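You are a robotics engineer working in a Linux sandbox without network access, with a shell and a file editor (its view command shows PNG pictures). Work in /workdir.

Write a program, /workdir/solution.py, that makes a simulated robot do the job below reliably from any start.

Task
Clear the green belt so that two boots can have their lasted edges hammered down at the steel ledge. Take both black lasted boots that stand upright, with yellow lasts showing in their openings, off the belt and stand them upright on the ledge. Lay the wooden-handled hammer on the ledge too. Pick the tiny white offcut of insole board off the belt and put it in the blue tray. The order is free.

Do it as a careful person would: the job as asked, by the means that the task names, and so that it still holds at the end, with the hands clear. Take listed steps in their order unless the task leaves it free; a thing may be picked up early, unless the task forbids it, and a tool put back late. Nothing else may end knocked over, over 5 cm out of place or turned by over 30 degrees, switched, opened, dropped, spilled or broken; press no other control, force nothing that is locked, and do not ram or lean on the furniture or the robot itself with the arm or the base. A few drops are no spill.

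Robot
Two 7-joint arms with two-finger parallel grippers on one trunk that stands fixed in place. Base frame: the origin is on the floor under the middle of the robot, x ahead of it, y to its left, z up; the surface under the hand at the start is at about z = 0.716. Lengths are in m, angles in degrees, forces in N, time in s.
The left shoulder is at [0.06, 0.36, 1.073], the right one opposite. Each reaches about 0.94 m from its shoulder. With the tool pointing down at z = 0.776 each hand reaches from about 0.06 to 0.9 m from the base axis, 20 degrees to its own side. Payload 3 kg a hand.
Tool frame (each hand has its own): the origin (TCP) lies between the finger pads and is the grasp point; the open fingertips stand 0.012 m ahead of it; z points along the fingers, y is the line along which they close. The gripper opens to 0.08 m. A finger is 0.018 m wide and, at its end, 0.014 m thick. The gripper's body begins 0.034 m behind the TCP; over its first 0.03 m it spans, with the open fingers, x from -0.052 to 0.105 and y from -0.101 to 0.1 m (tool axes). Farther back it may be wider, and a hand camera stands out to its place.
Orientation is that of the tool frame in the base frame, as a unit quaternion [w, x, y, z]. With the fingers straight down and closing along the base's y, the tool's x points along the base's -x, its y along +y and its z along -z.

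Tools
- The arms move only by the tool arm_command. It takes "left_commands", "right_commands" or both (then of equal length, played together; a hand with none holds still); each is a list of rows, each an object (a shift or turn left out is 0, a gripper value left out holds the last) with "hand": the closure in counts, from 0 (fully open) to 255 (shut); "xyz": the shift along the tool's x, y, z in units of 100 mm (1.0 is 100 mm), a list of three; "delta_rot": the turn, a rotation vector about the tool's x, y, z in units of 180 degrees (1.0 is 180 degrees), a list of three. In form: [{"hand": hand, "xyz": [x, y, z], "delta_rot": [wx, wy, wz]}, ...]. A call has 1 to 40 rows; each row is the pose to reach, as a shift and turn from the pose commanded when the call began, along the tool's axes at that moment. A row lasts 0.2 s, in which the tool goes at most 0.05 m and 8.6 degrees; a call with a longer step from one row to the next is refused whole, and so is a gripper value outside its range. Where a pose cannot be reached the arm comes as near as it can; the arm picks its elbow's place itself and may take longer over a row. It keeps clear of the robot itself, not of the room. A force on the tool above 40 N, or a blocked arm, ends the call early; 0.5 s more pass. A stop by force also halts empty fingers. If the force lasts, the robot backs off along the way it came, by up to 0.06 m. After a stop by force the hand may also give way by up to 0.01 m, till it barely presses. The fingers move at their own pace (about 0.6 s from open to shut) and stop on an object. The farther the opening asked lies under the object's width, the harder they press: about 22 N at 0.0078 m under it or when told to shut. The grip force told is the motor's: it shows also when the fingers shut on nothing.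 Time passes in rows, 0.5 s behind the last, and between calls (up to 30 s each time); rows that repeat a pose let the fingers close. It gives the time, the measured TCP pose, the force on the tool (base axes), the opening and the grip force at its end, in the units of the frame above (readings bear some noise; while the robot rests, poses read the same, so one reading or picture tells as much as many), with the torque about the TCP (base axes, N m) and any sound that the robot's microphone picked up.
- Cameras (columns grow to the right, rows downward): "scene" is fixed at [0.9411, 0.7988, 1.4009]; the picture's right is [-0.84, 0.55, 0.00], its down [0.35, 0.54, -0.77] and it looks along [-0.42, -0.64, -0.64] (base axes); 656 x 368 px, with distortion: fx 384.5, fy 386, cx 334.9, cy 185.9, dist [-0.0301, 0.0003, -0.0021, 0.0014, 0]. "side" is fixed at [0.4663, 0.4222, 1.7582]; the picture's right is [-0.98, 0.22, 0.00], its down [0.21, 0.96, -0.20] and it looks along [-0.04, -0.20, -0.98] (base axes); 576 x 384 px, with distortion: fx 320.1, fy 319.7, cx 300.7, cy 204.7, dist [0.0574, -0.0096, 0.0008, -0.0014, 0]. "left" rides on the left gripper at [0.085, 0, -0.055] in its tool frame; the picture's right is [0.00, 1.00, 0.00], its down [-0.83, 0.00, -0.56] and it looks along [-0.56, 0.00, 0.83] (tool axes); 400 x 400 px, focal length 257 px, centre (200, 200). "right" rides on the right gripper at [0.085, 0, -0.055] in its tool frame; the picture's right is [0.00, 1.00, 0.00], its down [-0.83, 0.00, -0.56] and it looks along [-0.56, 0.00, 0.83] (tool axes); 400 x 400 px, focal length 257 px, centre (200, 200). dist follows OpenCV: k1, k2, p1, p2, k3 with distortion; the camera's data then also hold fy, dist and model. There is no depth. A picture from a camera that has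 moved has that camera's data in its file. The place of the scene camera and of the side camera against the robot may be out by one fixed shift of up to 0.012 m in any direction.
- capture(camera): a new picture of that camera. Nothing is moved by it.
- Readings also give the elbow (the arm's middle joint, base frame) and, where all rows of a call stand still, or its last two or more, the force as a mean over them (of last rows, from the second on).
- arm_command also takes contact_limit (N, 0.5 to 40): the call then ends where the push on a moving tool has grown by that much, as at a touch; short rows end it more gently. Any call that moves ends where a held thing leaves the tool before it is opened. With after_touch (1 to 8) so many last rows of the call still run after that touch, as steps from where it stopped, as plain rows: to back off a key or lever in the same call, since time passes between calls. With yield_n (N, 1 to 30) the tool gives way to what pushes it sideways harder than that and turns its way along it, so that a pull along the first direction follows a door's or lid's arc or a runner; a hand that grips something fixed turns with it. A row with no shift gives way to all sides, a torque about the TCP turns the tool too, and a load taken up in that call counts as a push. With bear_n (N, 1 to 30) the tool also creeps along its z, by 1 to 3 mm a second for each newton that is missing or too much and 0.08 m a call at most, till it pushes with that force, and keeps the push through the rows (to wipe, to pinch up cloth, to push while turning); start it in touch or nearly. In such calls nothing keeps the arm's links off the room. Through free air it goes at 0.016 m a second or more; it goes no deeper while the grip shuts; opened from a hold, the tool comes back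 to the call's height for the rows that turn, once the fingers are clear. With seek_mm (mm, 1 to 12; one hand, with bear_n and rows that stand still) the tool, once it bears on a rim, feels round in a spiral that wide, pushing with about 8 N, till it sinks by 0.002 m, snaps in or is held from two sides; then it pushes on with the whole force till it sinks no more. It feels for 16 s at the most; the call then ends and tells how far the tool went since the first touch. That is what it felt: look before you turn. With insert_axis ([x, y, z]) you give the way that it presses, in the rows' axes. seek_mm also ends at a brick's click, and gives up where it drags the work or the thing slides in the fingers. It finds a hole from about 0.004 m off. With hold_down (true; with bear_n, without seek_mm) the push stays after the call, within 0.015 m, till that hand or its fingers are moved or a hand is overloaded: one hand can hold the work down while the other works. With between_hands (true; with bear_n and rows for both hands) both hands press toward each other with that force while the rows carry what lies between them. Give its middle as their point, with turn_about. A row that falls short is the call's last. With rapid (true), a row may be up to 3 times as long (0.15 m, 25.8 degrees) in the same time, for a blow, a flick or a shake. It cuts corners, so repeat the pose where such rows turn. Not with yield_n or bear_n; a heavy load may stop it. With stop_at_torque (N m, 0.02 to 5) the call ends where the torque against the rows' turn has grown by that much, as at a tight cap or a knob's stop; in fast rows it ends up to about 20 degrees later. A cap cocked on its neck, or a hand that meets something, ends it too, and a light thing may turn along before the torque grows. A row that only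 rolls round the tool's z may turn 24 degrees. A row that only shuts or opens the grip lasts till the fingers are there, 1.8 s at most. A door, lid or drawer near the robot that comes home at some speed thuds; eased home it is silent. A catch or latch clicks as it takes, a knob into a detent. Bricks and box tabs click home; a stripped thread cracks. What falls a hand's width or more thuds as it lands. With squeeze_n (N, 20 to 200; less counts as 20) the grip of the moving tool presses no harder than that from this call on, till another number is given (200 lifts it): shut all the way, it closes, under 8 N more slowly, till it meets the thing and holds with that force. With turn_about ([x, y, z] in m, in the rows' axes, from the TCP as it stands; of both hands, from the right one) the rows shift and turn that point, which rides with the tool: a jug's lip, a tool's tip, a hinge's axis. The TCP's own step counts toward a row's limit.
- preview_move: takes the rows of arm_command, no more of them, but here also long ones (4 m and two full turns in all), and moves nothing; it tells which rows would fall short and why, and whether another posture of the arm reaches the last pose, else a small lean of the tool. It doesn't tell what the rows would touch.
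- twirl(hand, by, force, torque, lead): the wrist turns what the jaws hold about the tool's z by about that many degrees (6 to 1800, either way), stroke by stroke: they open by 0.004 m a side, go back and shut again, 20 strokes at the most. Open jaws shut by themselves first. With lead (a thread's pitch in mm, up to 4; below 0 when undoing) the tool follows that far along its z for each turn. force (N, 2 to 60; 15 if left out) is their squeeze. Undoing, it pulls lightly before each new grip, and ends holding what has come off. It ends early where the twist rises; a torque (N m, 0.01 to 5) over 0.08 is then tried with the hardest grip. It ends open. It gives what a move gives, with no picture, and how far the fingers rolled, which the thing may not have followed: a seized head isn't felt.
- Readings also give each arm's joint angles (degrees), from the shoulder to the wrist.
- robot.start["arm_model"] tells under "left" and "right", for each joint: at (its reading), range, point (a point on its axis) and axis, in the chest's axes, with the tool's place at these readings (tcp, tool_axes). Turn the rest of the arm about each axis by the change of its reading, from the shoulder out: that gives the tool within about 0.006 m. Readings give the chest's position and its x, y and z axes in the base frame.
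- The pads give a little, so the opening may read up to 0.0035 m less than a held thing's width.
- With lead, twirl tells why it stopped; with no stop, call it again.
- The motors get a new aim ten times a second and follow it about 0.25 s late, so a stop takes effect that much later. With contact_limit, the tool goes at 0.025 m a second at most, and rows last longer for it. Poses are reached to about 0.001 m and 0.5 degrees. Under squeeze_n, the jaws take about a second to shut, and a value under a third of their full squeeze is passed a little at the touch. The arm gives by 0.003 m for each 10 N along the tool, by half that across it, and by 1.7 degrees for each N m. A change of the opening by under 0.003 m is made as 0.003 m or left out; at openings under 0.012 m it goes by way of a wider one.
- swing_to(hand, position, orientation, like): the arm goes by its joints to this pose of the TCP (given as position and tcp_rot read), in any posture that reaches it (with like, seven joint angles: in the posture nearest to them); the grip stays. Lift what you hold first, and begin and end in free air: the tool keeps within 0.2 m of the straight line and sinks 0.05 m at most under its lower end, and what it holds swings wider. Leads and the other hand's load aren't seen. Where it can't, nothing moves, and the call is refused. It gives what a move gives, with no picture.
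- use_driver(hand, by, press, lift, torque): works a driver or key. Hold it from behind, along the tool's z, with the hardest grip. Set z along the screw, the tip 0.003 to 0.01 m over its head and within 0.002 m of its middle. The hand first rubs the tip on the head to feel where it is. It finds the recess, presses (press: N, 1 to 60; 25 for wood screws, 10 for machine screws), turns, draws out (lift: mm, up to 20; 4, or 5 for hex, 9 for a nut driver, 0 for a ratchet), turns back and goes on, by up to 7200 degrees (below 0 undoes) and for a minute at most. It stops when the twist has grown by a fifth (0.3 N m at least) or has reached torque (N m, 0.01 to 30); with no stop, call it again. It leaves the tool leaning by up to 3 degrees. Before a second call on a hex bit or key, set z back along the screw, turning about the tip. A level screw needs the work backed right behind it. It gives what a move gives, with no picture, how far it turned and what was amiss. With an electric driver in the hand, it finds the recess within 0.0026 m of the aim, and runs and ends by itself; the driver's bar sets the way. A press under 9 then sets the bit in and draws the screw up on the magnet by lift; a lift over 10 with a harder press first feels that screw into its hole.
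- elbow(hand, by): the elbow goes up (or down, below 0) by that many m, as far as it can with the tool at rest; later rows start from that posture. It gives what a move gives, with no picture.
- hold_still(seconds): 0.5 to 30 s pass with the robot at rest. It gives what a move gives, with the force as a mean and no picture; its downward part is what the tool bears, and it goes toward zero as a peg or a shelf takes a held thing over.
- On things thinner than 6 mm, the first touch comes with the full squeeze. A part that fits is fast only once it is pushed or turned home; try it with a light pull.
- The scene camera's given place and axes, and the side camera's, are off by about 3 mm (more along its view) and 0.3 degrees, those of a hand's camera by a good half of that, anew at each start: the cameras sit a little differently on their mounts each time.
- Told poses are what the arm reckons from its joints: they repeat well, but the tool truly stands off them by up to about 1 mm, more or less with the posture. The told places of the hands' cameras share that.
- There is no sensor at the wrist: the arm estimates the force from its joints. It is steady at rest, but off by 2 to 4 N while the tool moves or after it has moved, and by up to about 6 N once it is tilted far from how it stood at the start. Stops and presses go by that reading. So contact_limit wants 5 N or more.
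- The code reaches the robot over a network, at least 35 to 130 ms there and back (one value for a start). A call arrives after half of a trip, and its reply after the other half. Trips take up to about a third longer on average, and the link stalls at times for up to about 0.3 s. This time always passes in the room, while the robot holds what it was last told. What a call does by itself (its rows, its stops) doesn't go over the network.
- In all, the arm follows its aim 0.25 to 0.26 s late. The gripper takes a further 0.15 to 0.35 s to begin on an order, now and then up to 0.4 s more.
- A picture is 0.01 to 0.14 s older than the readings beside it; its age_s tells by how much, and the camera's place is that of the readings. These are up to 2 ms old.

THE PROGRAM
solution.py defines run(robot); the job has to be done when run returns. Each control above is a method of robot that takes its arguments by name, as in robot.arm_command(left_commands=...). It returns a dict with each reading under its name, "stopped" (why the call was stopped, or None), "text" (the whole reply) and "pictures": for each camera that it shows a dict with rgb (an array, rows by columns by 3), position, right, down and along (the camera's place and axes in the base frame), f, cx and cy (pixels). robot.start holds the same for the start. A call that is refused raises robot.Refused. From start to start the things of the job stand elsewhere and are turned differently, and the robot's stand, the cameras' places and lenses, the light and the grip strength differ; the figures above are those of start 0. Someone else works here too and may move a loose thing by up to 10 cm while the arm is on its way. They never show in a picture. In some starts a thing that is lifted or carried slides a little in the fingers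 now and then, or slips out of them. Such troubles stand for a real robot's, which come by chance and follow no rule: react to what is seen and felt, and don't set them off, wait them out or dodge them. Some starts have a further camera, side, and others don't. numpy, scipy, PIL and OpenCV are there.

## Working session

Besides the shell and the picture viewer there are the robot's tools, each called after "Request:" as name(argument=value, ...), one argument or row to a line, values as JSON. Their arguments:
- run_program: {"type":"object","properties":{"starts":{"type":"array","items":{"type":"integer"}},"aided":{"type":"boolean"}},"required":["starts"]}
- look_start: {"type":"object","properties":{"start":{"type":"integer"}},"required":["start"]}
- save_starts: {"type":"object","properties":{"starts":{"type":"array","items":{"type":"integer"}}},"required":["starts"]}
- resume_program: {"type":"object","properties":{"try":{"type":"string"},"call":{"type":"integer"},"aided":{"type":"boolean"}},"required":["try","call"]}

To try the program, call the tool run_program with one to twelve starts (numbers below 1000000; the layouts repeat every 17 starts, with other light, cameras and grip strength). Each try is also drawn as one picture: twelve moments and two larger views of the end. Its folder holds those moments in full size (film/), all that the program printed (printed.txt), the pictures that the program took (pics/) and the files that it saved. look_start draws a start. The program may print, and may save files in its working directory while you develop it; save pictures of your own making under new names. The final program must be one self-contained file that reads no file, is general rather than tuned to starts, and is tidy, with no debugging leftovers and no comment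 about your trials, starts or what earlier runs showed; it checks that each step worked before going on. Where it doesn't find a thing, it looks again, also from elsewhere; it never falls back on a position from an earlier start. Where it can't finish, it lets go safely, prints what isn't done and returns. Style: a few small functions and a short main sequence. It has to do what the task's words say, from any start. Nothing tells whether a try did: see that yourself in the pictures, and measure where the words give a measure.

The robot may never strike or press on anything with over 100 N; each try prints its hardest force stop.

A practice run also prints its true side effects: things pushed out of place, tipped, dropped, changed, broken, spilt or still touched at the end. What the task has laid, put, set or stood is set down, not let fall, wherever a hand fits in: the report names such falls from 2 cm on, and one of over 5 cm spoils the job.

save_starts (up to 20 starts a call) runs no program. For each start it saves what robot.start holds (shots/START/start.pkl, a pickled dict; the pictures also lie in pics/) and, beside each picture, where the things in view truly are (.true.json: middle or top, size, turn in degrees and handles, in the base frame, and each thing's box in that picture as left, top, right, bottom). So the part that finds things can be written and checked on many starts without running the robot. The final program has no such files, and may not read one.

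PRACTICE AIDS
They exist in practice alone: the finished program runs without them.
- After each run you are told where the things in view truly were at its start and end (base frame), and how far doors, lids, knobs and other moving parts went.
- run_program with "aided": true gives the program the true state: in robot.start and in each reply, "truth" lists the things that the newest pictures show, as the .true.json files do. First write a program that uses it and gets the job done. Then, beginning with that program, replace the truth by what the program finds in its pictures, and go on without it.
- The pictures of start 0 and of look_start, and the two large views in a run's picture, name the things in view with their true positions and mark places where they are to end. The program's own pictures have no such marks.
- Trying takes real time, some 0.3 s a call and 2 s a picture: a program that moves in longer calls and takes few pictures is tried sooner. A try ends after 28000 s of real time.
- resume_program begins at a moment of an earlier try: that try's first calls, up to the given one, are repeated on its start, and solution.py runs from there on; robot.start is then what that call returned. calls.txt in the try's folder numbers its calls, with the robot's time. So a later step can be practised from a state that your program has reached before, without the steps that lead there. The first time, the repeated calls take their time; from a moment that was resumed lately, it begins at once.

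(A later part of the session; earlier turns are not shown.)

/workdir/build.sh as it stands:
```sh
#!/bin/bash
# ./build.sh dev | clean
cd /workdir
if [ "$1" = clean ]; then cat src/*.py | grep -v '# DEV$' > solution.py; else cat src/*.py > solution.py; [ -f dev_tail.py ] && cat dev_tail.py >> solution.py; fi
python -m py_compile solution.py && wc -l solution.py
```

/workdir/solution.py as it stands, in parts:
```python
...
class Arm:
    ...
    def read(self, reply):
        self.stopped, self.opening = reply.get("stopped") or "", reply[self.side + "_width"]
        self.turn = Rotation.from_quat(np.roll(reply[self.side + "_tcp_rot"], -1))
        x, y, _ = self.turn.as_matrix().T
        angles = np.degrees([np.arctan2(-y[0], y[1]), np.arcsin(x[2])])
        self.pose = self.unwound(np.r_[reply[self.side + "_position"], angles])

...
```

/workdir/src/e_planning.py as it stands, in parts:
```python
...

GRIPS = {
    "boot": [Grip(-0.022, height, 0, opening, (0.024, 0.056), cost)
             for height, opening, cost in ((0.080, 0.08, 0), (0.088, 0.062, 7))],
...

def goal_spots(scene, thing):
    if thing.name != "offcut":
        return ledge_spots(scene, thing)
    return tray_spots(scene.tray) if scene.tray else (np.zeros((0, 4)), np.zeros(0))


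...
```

```bash
cd /workdir; for d in runs/040_*; do echo $d; grep -v -E "^SCENE" $d/log.txt | cut -c1-110; done
```

```text
runs/040_start107
PLAN 11.8 goal_spots ('boot', 'left', Grip(along=-0.022, tip_height=0.088, turn=180, opening=0.062, held_width
      ~ boot [0.621, 0.521, 0.779] 21.0 0
   approach failed
      ~ boot [0.619, 0.531, 0.779] 20.0 0
PLAN 11.9 goal_spots ('boot', 'left', Grip(along=-0.022, tip_height=0.088, turn=0, opening=0.062, held_width=(
   grip 0.0413 True
   set [-0.0002 -0.0004  0.0001  0.3009  0.0145]
   placed True holds True 0.0413
      ~ boot [0.391, 0.646, 0.783] 101.0 0
PLAN 15.4 goal_spots ('boot', 'left', Grip(along=-0.022, tip_height=0.088, turn=180, opening=0.062, held_width
   grip 0.0381 True
   set [-0.0004 -0.0004  0.0004  0.2488  0.0084]
   placed True holds True 0.0379
      ~ boot [0.361, 0.417, 0.783] -128.0 0
Not done: hammer not in place, offcut not in place
runs/040_start115
PLAN 11.7 goal_spots ('boot', 'left', Grip(along=-0.022, tip_height=0.088, turn=180, opening=0.062, held_width
   grip 0.0382 True
   set [ 0.0003  0.0003 -0.0001  0.296  -0.0387]
   placed True holds True 0.0382
      ~ boot [0.368, 0.65, 0.783] 121.0 0
PLAN 16.8 goal_spots ('boot', 'left', Grip(along=-0.022, tip_height=0.088, turn=0, opening=0.062, held_width=(
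      ~ boot [0.59, 0.453, 0.779] -16.0 0
   approach failed
      ~ boot [0.581, 0.417, 0.779] -15.0 0
PLAN 16.4 goal_spots ('boot', 'left', Grip(along=-0.022, tip_height=0.088, turn=0, opening=0.062, held_width=(
   grip 0.039 True
   set [ 0.0006 -0.0001 -0.0001 -0.1545  0.0929]
   placed True holds True 0.039
      ~ boot [0.361, 0.486, 0.783] -60.0 0
Not done: hammer not in place, offcut not in place
runs/040_start132
PLAN 11.8 goal_spots ('boot', 'left', Grip(along=-0.022, tip_height=0.088, turn=180, opening=0.062, held_width
   grip 0.0385 True
   set [ 0.0006  0.0007  0.0006 -0.1249 -0.2347]
   placed True holds True 0.0385
      ~ boot [0.367, 0.66, 0.783] 120.0 0
PLAN 14.6 goal_spots ('boot', 'left', Grip(along=-0.022, tip_height=0.088, turn=0, opening=0.062, held_width=(
   grip 0.038 True
   set [ 0.0007  0.     -0.0001  0.011  -0.1682]
   placed True holds True 0.038
      ~ boot [0.367, 0.482, 0.783] -60.0 0
PLAN 2.1 goal_spots ('hammer', 'right', Grip(along=0.052, tip_height=0.0035, turn=0, opening=0.05, held_width=
   grip 0.0213 True
   set [ 0.001   0.0003  0.     -0.0014 -0.0266]
   placed True holds True 0.0213
      ~ shoe hammer [0.362, 0.057, 0.733] 120.0 3
Not done: offcut not in place
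runs/040_start133
PLAN 12.3 goal_spots ('boot', 'left', Grip(along=-0.022, tip_height=0.088, turn=180, opening=0.062, held_width
   grip 0.0362 True
   set [ 0.0003 -0.0001 -0.0001 -0.2968  0.1384]
   placed True holds True 0.0362
      ~ boot [0.364, 0.661, 0.783] 120.0 0
PLAN 13.4 goal_spots ('boot', 'left', Grip(along=-0.022, tip_height=0.088, turn=0, opening=0.062, held_width=(
   grip 0.0387 True
   set [ 0.0003 -0.0003  0.0001 -0.1626 -0.2435]
   placed True holds True 0.0387
      ~ boot [0.401, 0.415, 0.783] -89.0 0
PLAN 4.9 goal_spots ('hammer', 'left', Grip(along=0.052, tip_height=0.0035, turn=0, opening=0.05, held_width=(
   grip 0.0214 True
   set [-0.0002  0.0005  0.0106  0.0214 -0.1896]
   placed True holds True 0.0214
      ~ shoe hammer [0.394, -0.081, 0.733] -100.0 3
Not done: offcut not in place
```

```bash
cd /workdir; python - <<'E'
def edit(p,*pairs):
    s=open(p).read()
    for a,b in pairs:
        assert s.count(a)==1,a
        s=s.replace(a,b)
    open(p,'w').write(s)
edit('src/e_planning.py',('''GRIPS = {
''','''# In the order in which the things are moved: the tallest first.
GRIPS = {
'''),('''def goal_spots(scene, thing):
''','''def goal_spots(scene, thing):
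    """Poses in which the thing is where it belongs, and their costs."""
'''))
E
./build.sh clean; awk 'length>120' solution.py; grep -n -i -E "truth|DEV|pickle|open\(" solution.py; python -m pyflakes solution.py 2>/dev/null; cp solution.py v/clean_v4.py; diff v/clean_v3.py solution.py
```

```text
828 solution.py
9c9
< from itertools import combinations, groupby, product
---
> from itertools import combinations, product
398,399c398,399
<     def in_tray(self, thing):
<         return self.tray is not None and bool(np.all(np.abs(local(thing.pose[:3], self.tray.pose)[:2]) < (0.08, 0.055)))
---
>     def in_tray(self, pose):
>         return self.tray is not None and bool(np.all(np.abs(local(pose[:3], self.tray.pose)[:2]) < (0.08, 0.055)))
402c402
<         """The things that are yet to be moved, the tallest first."""
---
>         """The things that are yet to be moved."""
404c404
<                 + [thing for thing in (self.offcut,) if thing and not self.in_tray(thing)])
---
>                 + [thing for thing in (self.offcut,) if thing and not self.in_tray(thing.pose)])
571a572
> # In the order in which the things are moved: the tallest first.
573c574,575
<     "boot": [Grip(-0.022, 0.080, 0, 0.08, (0.024, 0.056), 0)],
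---
>     "boot": [Grip(-0.022, height, 0, opening, (0.024, 0.056), cost)
>              for height, opening, cost in ((0.080, 0.08, 0), (0.088, 0.062, 7))],
607c609
<     """The underside of the hand in the tool frame, with room to spare under the palm."""
---
>     """The underside of the hand in the tool frame."""
610c612
<     return np.vstack([fingers, PALM + [0, 0, 0.008]])
---
>     return np.vstack([fingers, PALM])
621c623,625
<     room = gap(tool_points(hand_points(opening), poses), np.where(heights > ground + 0.001, heights, 0))
---
>     # The taller a thing is, the more room is left over it.
>     tops = np.where(heights > ground + 0.001, ground + 1.06 * (heights - ground), 0)
>     room = gap(tool_points(hand_points(opening), poses), tops)
643,649c647,665
< def tray_places(tray, grip):
<     """Tool poses that lay the offcut on the tray's floor, and their costs."""
<     options = list(product((0, -0.025, 0.025), (0, -0.012, 0.012), range(0, 360, 20), PITCHES))
<     places = [replace(grip, pitch=pitch).tool_pose(np.r_[put([[x, y, 0.0055]], tray.pose)[0], yaw])
<               for x, y, yaw, pitch in options]
<     costs = [30 * np.hypot(x, y) + abs(pitch - grip.pitch) / 20 for x, y, _, pitch in options]
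<     return np.array(places), np.array(costs)
---
> def tray_spots(tray):
>     """Poses in which the offcut lies on the tray's floor, and their costs."""
>     x, y, z, yaw = np.array(list(product((0, -0.025, 0.025), (0, -0.012, 0.012), [0.0055], range(0, 360, 20)))).T
>     return np.c_[put(np.c_[x, y, z], tray.pose), yaw], 30 * np.hypot(x, y)
> 
> 
> def goal_spots(scene, thing):
>     """Poses in which the thing is where it belongs, and their costs."""
>     if thing.name != "offcut":
>         return ledge_spots(scene, thing)
>     return tray_spots(scene.tray) if scene.tray else (np.zeros((0, 4)), np.zeros(0))
> 
> 
> def relay_spots(scene, thing):
>     """Free poses on the belt where both arms reach, and their costs; none for a thing that lies there already."""
>     poses = np.array(list(product(scene.edge + np.array([0.08, 0.13]), (-0.06, 0, 0.06), [BELT_Z], range(0, 360, 20))))
>     free = scene.heights(without=thing)[cells(put(thing.footprint, poses))].max(axis=-1) <= BELT_Z
>     poses = poses[free & (cdist(poses[:, :2], [thing.pose[:2]]).min() > 0.06)]
>     return poses, 10 * np.abs(poses[:, 1])
669,671c685,688
< def best_plan(scene, thing, arms, tried):
<     """The cost of the easiest plan to move the thing, and that plan."""
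<     if thing.name == "offcut" and scene.tray is None:
---
> def best_plan(scene, thing, targets, arms, tried):
>     """The cost of the easiest plan to move the thing to one of the target spots, and that plan."""
>     spots, spot_costs = targets(scene, thing)
>     if not len(spots):
674d690
<     spots, spot_costs = (None, None) if thing.name == "offcut" else ledge_spots(scene, thing)
683,686c699,703
<         places, costs = tray_places(scene.tray, grip) if spots is None else (grip.tool_pose(spots), spot_costs)
<         places = arm.unwound(places)
<         costs = (cost + costs + np.abs(places[:, 3] - trial.grasp[3]) / 300
<                  + pose_cost(arm, places, grip.opening, heights, LEDGE_Z + 0.006 * (spots is None)))
---
>         # Only the offcut may be set down at another pitch than it was taken at.
>         ends = [replace(grip, pitch=end) for end in PITCHES] if thing.name == "offcut" else [grip]
>         places = arm.unwound(np.vstack([end.tool_pose(spots) for end in ends]))
>         costs = (cost + np.tile(spot_costs, len(ends)) + np.abs(places - trial.grasp)[:, 3:] @ [1 / 300, 1 / 20]
>                  + pose_cost(arm, places, grip.opening, heights, spots[0, 2]))
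696,698c713,716
<     """The easiest plan for the first kind of thing that can be moved now."""
<     for _, things in groupby(scene.misplaced(), key=lambda thing: thing.name):
<         cost, plan = min((best_plan(scene, thing, arms, tried) for thing in things), key=lambda option: option[0])
---
>     """The easiest plan for the first kind of thing that can go to its goal now or, failing that, to the other arm."""
>     for targets, name in product((goal_spots, relay_spots), GRIPS):
>         options = [best_plan(scene, thing, targets, arms, tried) for thing in scene.misplaced() if thing.name == name]
>         cost, plan = min(options, key=lambda option: option[0], default=(np.inf, None))
776c794
< def move(plan, tray):
---
> def move(plan, scene):
784c802
<               and (not small or still_there(tray, arm.look())) and set_down(plan, plan.place))
---
>               and (not scene.in_tray(plan.place) or still_there(scene.tray, arm.look())) and set_down(plan, plan.place))
808c826
<         move(plan, scene.tray)
---
>         move(plan, scene)
```

Request:
run_program(
  starts=[141,142,143,144,145,146,147,148,149],
)

```text
start 141: the program ran to its end; ended at 282 s after 163 calls; force stops 0; side effects: none; picture: runs/041_start141/film.png
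truly, at the start (base frame, m): insole offcut middle [0.498, 0.081, 0.717], turned -76.0 degrees; scrap tray middle [0.339, 0.166, 0.739], turned 122.0 degrees; shoe hammer middle [0.729, -0.097, 0.729], turned 123.0 degrees; steel ledge top [0.357, 0.15, 0.72], turned 0.0 degrees; lasted boot middle [0.577, 0.28, 0.779], turned -169.0 degrees; lasted boot middle [0.632, 0.47, 0.779], turned 29.0 degrees; lasting pincers middle [0.304, -0.086, 0.728], turned -97.0 degrees; green pincer handle middle [0.28, -0.076, 0.728], turned to 12.9 degrees (shut 0.0, open 32.0); line lamp switch middle [0.067, 0.536, 1.2], turned to 12.0 degrees (shut -12.0, open 12.0)
truly, at the end (base frame, m): insole offcut middle [0.337, 0.166, 0.727], turned -65.0 degrees; scrap tray middle [0.339, 0.166, 0.739], turned 122.0 degrees; shoe hammer middle [0.401, -0.097, 0.733], turned -100.0 degrees; steel ledge top [0.357, 0.15, 0.72], turned 0.0 degrees; lasted boot middle [0.361, 0.455, 0.783], turned 131.0 degrees; lasted boot middle [0.392, 0.658, 0.783], turned 90.0 degrees; outer ball margin of the first open boot middle [0.297, -0.403, 0.799], turned to 72.0 degrees (shut 0.0, open 125.0); half-lasted boot middle [0.38, -0.381, 0.755], turned -89.0 degrees; outer heel margin of the first open boot middle [0.296, -0.33, 0.79], turned to 72.0 degrees (shut 0.0, open 125.0)
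truly, parts that move: green pincer handle turns from 0 (shut) to 32 (open) degrees: 12.9 at the start, 12.9 to 12.9 on the way, 12.9 at the end; line lamp switch turns from -12 (shut) to 12 (open) degrees: 12 at the start, 12 to 12 on the way, 12 at the end; outer heel margin of the first open boot turns from 0 (shut) to 125 (open) degrees: 72 at the start, 72 to 72 on the way, 72 at the end; outer ball margin of the first open boot turns from 0 (shut) to 125 (open) degrees: 72 at the start, 72 to 72 on the way, 72 at the end
Done.

start 142: the program ran to its end; ended at 290 s after 165 calls; force stops 0; side effects: none; picture: runs/041_start142/film.png
truly, at the start (base frame, m): insole offcut middle [0.619, 0.09, 0.717], turned -118.0 degrees; scrap tray middle [0.371, 0.203, 0.739], turned 101.0 degrees; shoe hammer middle [0.719, -0.008, 0.729], turned 85.0 degrees; steel ledge top [0.407, 0.15, 0.72], turned 0.0 degrees; lasted boot middle [0.704, 0.235, 0.779], turned -45.0 degrees; lasted boot middle [0.598, 0.477, 0.779], turned 54.0 degrees; lasting pincers middle [0.354, -0.086, 0.728], turned -97.0 degrees; green pincer handle middle [0.33, -0.076, 0.728], turned to 12.9 degrees (shut 0.0, open 32.0); line lamp switch middle [0.117, 0.536, 1.2], turned to 12.0 degrees (shut -12.0, open 12.0); outer heel margin of the first open boot middle [0.346, -0.33, 0.79], turned to 72.0 degrees (shut 0.0, open 125.0); half-lasted boot middle [0.43, -0.381, 0.755], turned -89.0 degrees
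truly, at the end (base frame, m): insole offcut middle [0.373, 0.203, 0.727], turned -120.0 degrees; scrap tray middle [0.372, 0.203, 0.739], turned 101.0 degrees; shoe hammer middle [0.431, -0.006, 0.733], turned 90.0 degrees; steel ledge top [0.407, 0.15, 0.72], turned 0.0 degrees; lasted boot middle [0.416, 0.431, 0.783], turned -60.0 degrees; lasted boot middle [0.441, 0.659, 0.783], turned 81.0 degrees; outer ball margin of the first open boot middle [0.347, -0.403, 0.799], turned to 72.0 degrees (shut 0.0, open 125.0); outer heel margin of the first open boot middle [0.346, -0.33, 0.79], turned to 72.0 degrees (shut 0.0, open 125.0); half-lasted boot middle [0.43, -0.381, 0.755], turned -89.0 degrees; line lamp switch middle [0.117, 0.536, 1.2], turned to 12.0 degrees (shut -12.0, open 12.0)
truly, parts that move: green pincer handle turns from 0 (shut) to 32 (open) degrees: 12.9 at the start, 12.9 to 12.9 on the way, 12.9 at the end; line lamp switch turns from -12 (shut) to 12 (open) degrees: 12 at the start, 12 to 12 on the way, 12 at the end; outer heel margin of the first open boot turns from 0 (shut) to 125 (open) degrees: 72 at the start, 72 to 72 on the way, 72 at the end; outer ball margin of the first open boot turns from 0 (shut) to 125 (open) degrees: 72 at the start, 72 to 72 on the way, 72 at the end; inner heel margin of the first open boot turns from 0 (shut) to 125 (open) degrees: 72 at the start, 72 to 72 on the way, 72 at the end
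Done.

start 143: the program ran to its end; ended at 496 s after 297 calls; force stops 0; side effects: none; picture: runs/041_start143/film.png
truly, at the start (base frame, m): insole offcut middle [0.525, 0.138, 0.717], turned -78.0 degrees; scrap tray middle [0.373, 0.217, 0.737], turned 141.0 degrees; shoe hammer middle [0.73, 0.015, 0.729], turned -171.0 degrees; steel ledge top [0.357, 0.2, 0.72], turned 0.0 degrees; lasted boot middle [0.664, 0.361, 0.779], turned 10.0 degrees; lasted boot middle [0.594, 0.548, 0.779], turned 134.0 degrees; lasting pincers middle [0.304, -0.036, 0.728], turned -97.0 degrees; green pincer handle middle [0.28, -0.026, 0.728], turned to 12.9 degrees (shut 0.0, open 32.0)
truly, at the end (base frame, m): insole offcut middle [0.374, 0.216, 0.725], turned -80.0 degrees; scrap tray middle [0.373, 0.217, 0.737], turned 141.0 degrees; shoe hammer middle [0.394, -0.078, 0.733], turned -100.0 degrees; steel ledge top [0.357, 0.2, 0.72], turned 0.0 degrees; lasted boot middle [0.376, 0.465, 0.783], turned 121.0 degrees; lasted boot middle [0.364, 0.669, 0.783], turned 119.0 degrees; outer ball margin of the first open boot middle [0.297, -0.353, 0.799], turned to 72.0 degrees (shut 0.0, open 125.0); half-lasted boot middle [0.38, -0.331, 0.755], turned -89.0 degrees; outer heel margin of the first open boot middle [0.296, -0.28, 0.79], turned to 72.0 degrees (shut 0.0, open 125.0)
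truly, parts that move: green pincer handle turns from 0 (shut) to 32 (open) degrees: 12.9 at the start, 12.9 to 12.9 on the way, 12.9 at the end; outer heel margin of the first open boot turns from 0 (shut) to 125 (open) degrees: 72 at the start, 72 to 72 on the way, 72 at the end; outer ball margin of the first open boot turns from 0 (shut) to 125 (open) degrees: 72 at the start, 72 to 72 on the way, 72 at the end
Done.

start 144: the program ran to its end; ended at 244 s after 140 calls; force stops 0; side effects: none; picture: runs/041_start144/film.png
truly, at the start (base frame, m): insole offcut middle [0.788, 0.034, 0.717], turned -44.0 degrees; scrap tray middle [0.399, 0.255, 0.739], turned -170.0 degrees; shoe hammer middle [0.626, -0.054, 0.729], turned 54.0 degrees; steel ledge top [0.407, 0.15, 0.72], turned 0.0 degrees; lasted boot middle [0.63, 0.18, 0.779], turned 23.0 degrees; lasted boot middle [0.628, 0.466, 0.779], turned 81.0 degrees; outer ball margin of the first open boot middle [0.347, -0.403, 0.799], turned to 72.0 degrees (shut 0.0, open 125.0); half-lasted boot middle [0.43, -0.381, 0.755], turned -89.0 degrees; outer heel margin of the first open boot middle [0.346, -0.33, 0.79], turned to 72.0 degrees (shut 0.0, open 125.0); inner ball margin of the first open boot middle [0.341, -0.409, 0.731], turned to 72.0 degrees (shut 0.0, open 125.0); inner heel margin of the first open boot middle [0.341, -0.335, 0.73], turned to 72.0 degrees (shut 0.0, open 125.0); flask cap middle [0.252, 0.522, 0.636], turned 0.0 degrees
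truly, at the end (base frame, m): insole offcut middle [0.396, 0.261, 0.727], turned -20.0 degrees; scrap tray middle [0.399, 0.255, 0.739], turned -170.0 degrees; shoe hammer middle [0.431, -0.009, 0.733], turned 90.0 degrees; steel ledge top [0.407, 0.15, 0.72], turned 0.0 degrees; lasted boot middle [0.398, 0.467, 0.783], turned 121.0 degrees; lasted boot middle [0.449, 0.657, 0.783], turned 90.0 degrees; outer ball margin of the first open boot middle [0.347, -0.403, 0.799], turned to 72.0 degrees (shut 0.0, open 125.0); outer heel margin of the first open boot middle [0.346, -0.33, 0.79], turned to 72.0 degrees (shut 0.0, open 125.0); half-lasted boot middle [0.43, -0.381, 0.755], turned -89.0 degrees
truly, parts that move: outer ball margin of the first open boot turns from 0 (shut) to 125 (open) degrees: 72 at the start, 72 to 72 on the way, 72 at the end; outer heel margin of the first open boot turns from 0 (shut) to 125 (open) degrees: 72 at the start, 72 to 72 on the way, 72 at the end; inner ball margin of the first open boot turns from 0 (shut) to 125 (open) degrees: 72 at the start, 72 to 72 on the way, 72 at the end; inner heel margin of the first open boot turns from 0 (shut) to 125 (open) degrees: 72 at the start, 72 to 72 on the way, 72 at the end; green pincer handle turns from 0 (shut) to 32 (open) degrees: 12.9 at the start, 12.9 to 12.9 on the way, 12.9 at the end
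Done.

start 145: the program ran to its end; ended at 243 s after 136 calls; force stops 0; side effects: none; picture: runs/041_start145/film.png
truly, at the start (base frame, m): insole offcut middle [0.584, -0.103, 0.717], turned -112.0 degrees; scrap tray middle [0.324, 0.179, 0.739], turned 18.0 degrees; shoe hammer middle [0.842, -0.01, 0.729], turned 174.0 degrees; steel ledge top [0.357, 0.15, 0.72], turned 0.0 degrees; lasted boot middle [0.576, 0.246, 0.779], turned -19.0 degrees; lasted boot middle [0.615, 0.395, 0.779], turned -9.0 degrees; lasting pincers middle [0.304, -0.086, 0.728], turned -97.0 degrees; green pincer handle middle [0.28, -0.076, 0.728], turned to 12.9 degrees (shut 0.0, open 32.0); outer heel margin of the first open boot middle [0.296, -0.33, 0.79], turned to 72.0 degrees (shut 0.0, open 125.0); half-lasted boot middle [0.38, -0.381, 0.755], turned -89.0 degrees; outer ball margin of the first open boot middle [0.297, -0.403, 0.799], turned to 72.0 degrees (shut 0.0, open 125.0)
truly, at the end (base frame, m): insole offcut middle [0.322, 0.175, 0.727], turned -120.0 degrees; scrap tray middle [0.324, 0.179, 0.739], turned 18.0 degrees; shoe hammer middle [0.401, -0.006, 0.733], turned 100.0 degrees; steel ledge top [0.357, 0.15, 0.72], turned 0.0 degrees; lasted boot middle [0.393, 0.393, 0.783], turned 101.0 degrees; lasted boot middle [0.393, 0.64, 0.783], turned 101.0 degrees; outer ball margin of the first open boot middle [0.297, -0.403, 0.799], turned to 72.0 degrees (shut 0.0, open 125.0); half-lasted boot middle [0.38, -0.381, 0.755], turned -89.0 degrees; outer heel margin of the first open boot middle [0.296, -0.33, 0.79], turned to 72.0 degrees (shut 0.0, open 125.0)
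truly, parts that move: green pincer handle turns from 0 (shut) to 32 (open) degrees: 12.9 at the start, 12.9 to 12.9 on the way, 12.9 at the end; outer heel margin of the first open boot turns from 0 (shut) to 125 (open) degrees: 72 at the start, 72 to 72 on the way, 72 at the end; outer ball margin of the first open boot turns from 0 (shut) to 125 (open) degrees: 72 at the start, 72 to 72 on the way, 72 at the end; line lamp switch turns from -12 (shut) to 12 (open) degrees: 12 at the start, 12 to 12 on the way, 12 at the end
Done.

start 146: the program ran to its end; ended at 243 s after 138 calls; force stops 0; side effects: none; picture: runs/041_start146/film.png
truly, at the start (base frame, m): insole offcut middle [0.727, 0.137, 0.717], turned 40.0 degrees; scrap tray middle [0.354, 0.214, 0.739], turned -89.0 degrees; shoe hammer middle [0.617, -0.115, 0.729], turned 46.0 degrees; steel ledge top [0.407, 0.15, 0.72], turned 0.0 degrees; lasted boot middle [0.61, 0.202, 0.779], turned 76.0 degrees; lasted boot middle [0.634, 0.459, 0.779], turned 154.0 degrees; lasting pincers middle [0.354, -0.086, 0.728], turned -97.0 degrees; green pincer handle middle [0.33, -0.076, 0.728], turned to 12.9 degrees (shut 0.0, open 32.0)
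truly, at the end (base frame, m): insole offcut middle [0.366, 0.189, 0.727], turned 40.0 degrees; scrap tray middle [0.354, 0.214, 0.739], turned -89.0 degrees; shoe hammer middle [0.433, 0.001, 0.733], turned 100.0 degrees; steel ledge top [0.407, 0.15, 0.72], turned 0.0 degrees; lasted boot middle [0.4, 0.464, 0.783], turned 121.0 degrees; lasted boot middle [0.426, 0.647, 0.783], turned 120.0 degrees; outer ball margin of the first open boot middle [0.347, -0.403, 0.799], turned to 72.0 degrees (shut 0.0, open 125.0); outer heel margin of the first open boot middle [0.346, -0.33, 0.79], turned to 72.0 degrees (shut 0.0, open 125.0); half-lasted boot middle [0.43, -0.381, 0.755], turned -89.0 degrees
truly, parts that move: green pincer handle turns from 0 (shut) to 32 (open) degrees: 12.9 at the start, 12.9 to 12.9 on the way, 12.9 at the end; outer heel margin of the first open boot turns from 0 (shut) to 125 (open) degrees: 72 at the start, 72 to 72 on the way, 72 at the end; outer ball margin of the first open boot turns from 0 (shut) to 125 (open) degrees: 72 at the start, 72 to 72 on the way, 72 at the end; inner heel margin of the first open boot turns from 0 (shut) to 125 (open) degrees: 72 at the start, 72 to 72 on the way, 72 at the end
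Done.

start 147: the program ran to its end; ended at 329 s after 191 calls; force stops 0; side effects: none; picture: runs/041_start147/film.png
truly, at the start (base frame, m): insole offcut middle [0.676, -0.063, 0.717], turned -86.0 degrees; scrap tray middle [0.365, 0.109, 0.737], turned 90.0 degrees; shoe hammer middle [0.797, 0.085, 0.729], turned -174.0 degrees; steel ledge top [0.357, 0.15, 0.72], turned 0.0 degrees; lasted boot middle [0.717, 0.302, 0.779], turned 4.0 degrees; lasted boot middle [0.561, 0.535, 0.779], turned 36.0 degrees; lasting pincers middle [0.304, -0.086, 0.728], turned -97.0 degrees; green pincer handle middle [0.28, -0.076, 0.728], turned to 12.9 degrees (shut 0.0, open 32.0)
truly, at the end (base frame, m): insole offcut middle [0.363, 0.114, 0.725], turned -80.0 degrees; scrap tray middle [0.365, 0.109, 0.737], turned 90.0 degrees; shoe hammer middle [0.394, -0.126, 0.733], turned -100.0 degrees; steel ledge top [0.357, 0.15, 0.72], turned 0.0 degrees; lasted boot middle [0.359, 0.415, 0.783], turned -129.0 degrees; lasted boot middle [0.393, 0.652, 0.783], turned 90.0 degrees; outer ball margin of the first open boot middle [0.297, -0.403, 0.799], turned to 72.0 degrees (shut 0.0, open 125.0); half-lasted boot middle [0.38, -0.381, 0.755], turned -89.0 degrees; outer heel margin of the first open boot middle [0.296, -0.33, 0.79], turned to 72.0 degrees (shut 0.0, open 125.0); line lamp switch middle [0.067, 0.536, 1.2], turned to 12.0 degrees (shut -12.0, open 12.0)
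truly, parts that move: green pincer handle turns from 0 (shut) to 32 (open) degrees: 12.9 at the start, 12.9 to 12.9 on the way, 12.9 at the end; line lamp switch turns from -12 (shut) to 12 (open) degrees: 12 at the start, 12 to 12 on the way, 12 at the end; outer heel margin of the first open boot turns from 0 (shut) to 125 (open) degrees: 72 at the start, 72 to 72 on the way, 72 at the end; outer ball margin of the first open boot turns from 0 (shut) to 125 (open) degrees: 72 at the start, 72 to 72 on the way, 72 at the end
Done.

start 148: the program ran to its end; ended at 304 s after 168 calls; force stops 0; side effects: none; picture: runs/041_start148/film.png
truly, at the start (base frame, m): insole offcut middle [0.608, 0.127, 0.717], turned -32.0 degrees; scrap tray middle [0.307, 0.276, 0.737], turned 0.0 degrees; shoe hammer middle [0.657, 0.008, 0.729], turned -176.0 degrees; steel ledge top [0.357, 0.15, 0.72], turned 0.0 degrees; lasted boot middle [0.555, 0.274, 0.78], turned -143.0 degrees; lasted boot middle [0.568, 0.506, 0.779], turned -57.0 degrees; lasting pincers middle [0.304, -0.086, 0.728], turned -97.0 degrees; green pincer handle middle [0.28, -0.076, 0.728], turned to 12.9 degrees (shut 0.0, open 32.0); mobile phone middle [0.36, 0.83, 0.724], turned 100.0 degrees; line lamp switch middle [0.067, 0.536, 1.2], turned to 12.0 degrees (shut -12.0, open 12.0)
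truly, at the end (base frame, m): insole offcut middle [0.301, 0.275, 0.725], turned -40.0 degrees; scrap tray middle [0.307, 0.276, 0.737], turned 0.0 degrees; shoe hammer middle [0.377, 0.033, 0.733], turned 110.0 degrees; steel ledge top [0.357, 0.15, 0.72], turned 0.0 degrees; lasted boot middle [0.354, 0.447, 0.783], turned 132.0 degrees; lasted boot middle [0.392, 0.633, 0.783], turned 91.0 degrees; outer ball margin of the first open boot middle [0.297, -0.403, 0.799], turned to 72.0 degrees (shut 0.0, open 125.0); half-lasted boot middle [0.38, -0.381, 0.755], turned -89.0 degrees; outer heel margin of the first open boot middle [0.296, -0.33, 0.79], turned to 72.0 degrees (shut 0.0, open 125.0); line lamp switch middle [0.067, 0.536, 1.2], turned to 12.0 degrees (shut -12.0, open 12.0)
truly, parts that move: green pincer handle turns from 0 (shut) to 32 (open) degrees: 12.9 at the start, 12.9 to 12.9 on the way, 12.9 at the end; line lamp switch turns from -12 (shut) to 12 (open) degrees: 12 at the start, 12 to 12 on the way, 12 at the end; outer heel margin of the first open boot turns from 0 (shut) to 125 (open) degrees: 72 at the start, 72 to 72 on the way, 72 at the end; outer ball margin of the first open boot turns from 0 (shut) to 125 (open) degrees: 72 at the start, 72 to 72 on the way, 72 at the end
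Done.

start 149: the program ran to its end; ended at 356 s after 199 calls; force stops 0; side effects: none; picture: runs/041_start149/film.png
truly, at the start (base frame, m): insole offcut middle [0.748, 0.244, 0.717], turned -152.0 degrees; scrap tray middle [0.305, 0.294, 0.738], turned -86.0 degrees; shoe hammer middle [0.646, -0.059, 0.729], turned 134.0 degrees; steel ledge top [0.357, 0.15, 0.72], turned 0.0 degrees; lasted boot middle [0.56, 0.277, 0.779], turned 109.0 degrees; lasted boot middle [0.604, 0.504, 0.779], turned -22.0 degrees; line lamp switch middle [0.067, 0.536, 1.2], turned to 12.0 degrees (shut -12.0, open 12.0); lasting pincers middle [0.304, -0.086, 0.728], turned -97.0 degrees; green pincer handle middle [0.28, -0.076, 0.728], turned to 12.9 degrees (shut 0.0, open 32.0)
truly, at the end (base frame, m): insole offcut middle [0.299, 0.299, 0.726], turned -160.0 degrees; scrap tray middle [0.305, 0.296, 0.738], turned -86.0 degrees; shoe hammer middle [0.377, 0.036, 0.733], turned 110.0 degrees; steel ledge top [0.357, 0.15, 0.72], turned 0.0 degrees; lasted boot middle [0.361, 0.648, 0.783], turned 121.0 degrees; lasted boot middle [0.391, 0.429, 0.783], turned 110.0 degrees; outer ball margin of the first open boot middle [0.297, -0.403, 0.799], turned to 72.0 degrees (shut 0.0, open 125.0); half-lasted boot middle [0.38, -0.381, 0.755], turned -89.0 degrees; outer heel margin of the first open boot middle [0.296, -0.33, 0.79], turned to 72.0 degrees (shut 0.0, open 125.0); line lamp switch middle [0.067, 0.536, 1.2], turned to 12.0 degrees (shut -12.0, open 12.0)
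truly, parts that move: line lamp switch turns from -12 (shut) to 12 (open) degrees: 12 at the start, 12 to 12 on the way, 12 at the end; green pincer handle turns from 0 (shut) to 32 (open) degrees: 12.9 at the start, 12.9 to 12.9 on the way, 12.9 at the end; outer heel margin of the first open boot turns from 0 (shut) to 125 (open) degrees: 72 at the start, 72 to 72 on the way, 72 at the end; outer ball margin of the first open boot turns from 0 (shut) to 125 (open) degrees: 72 at the start, 72 to 72 on the way, 72 at the end
Done.
```

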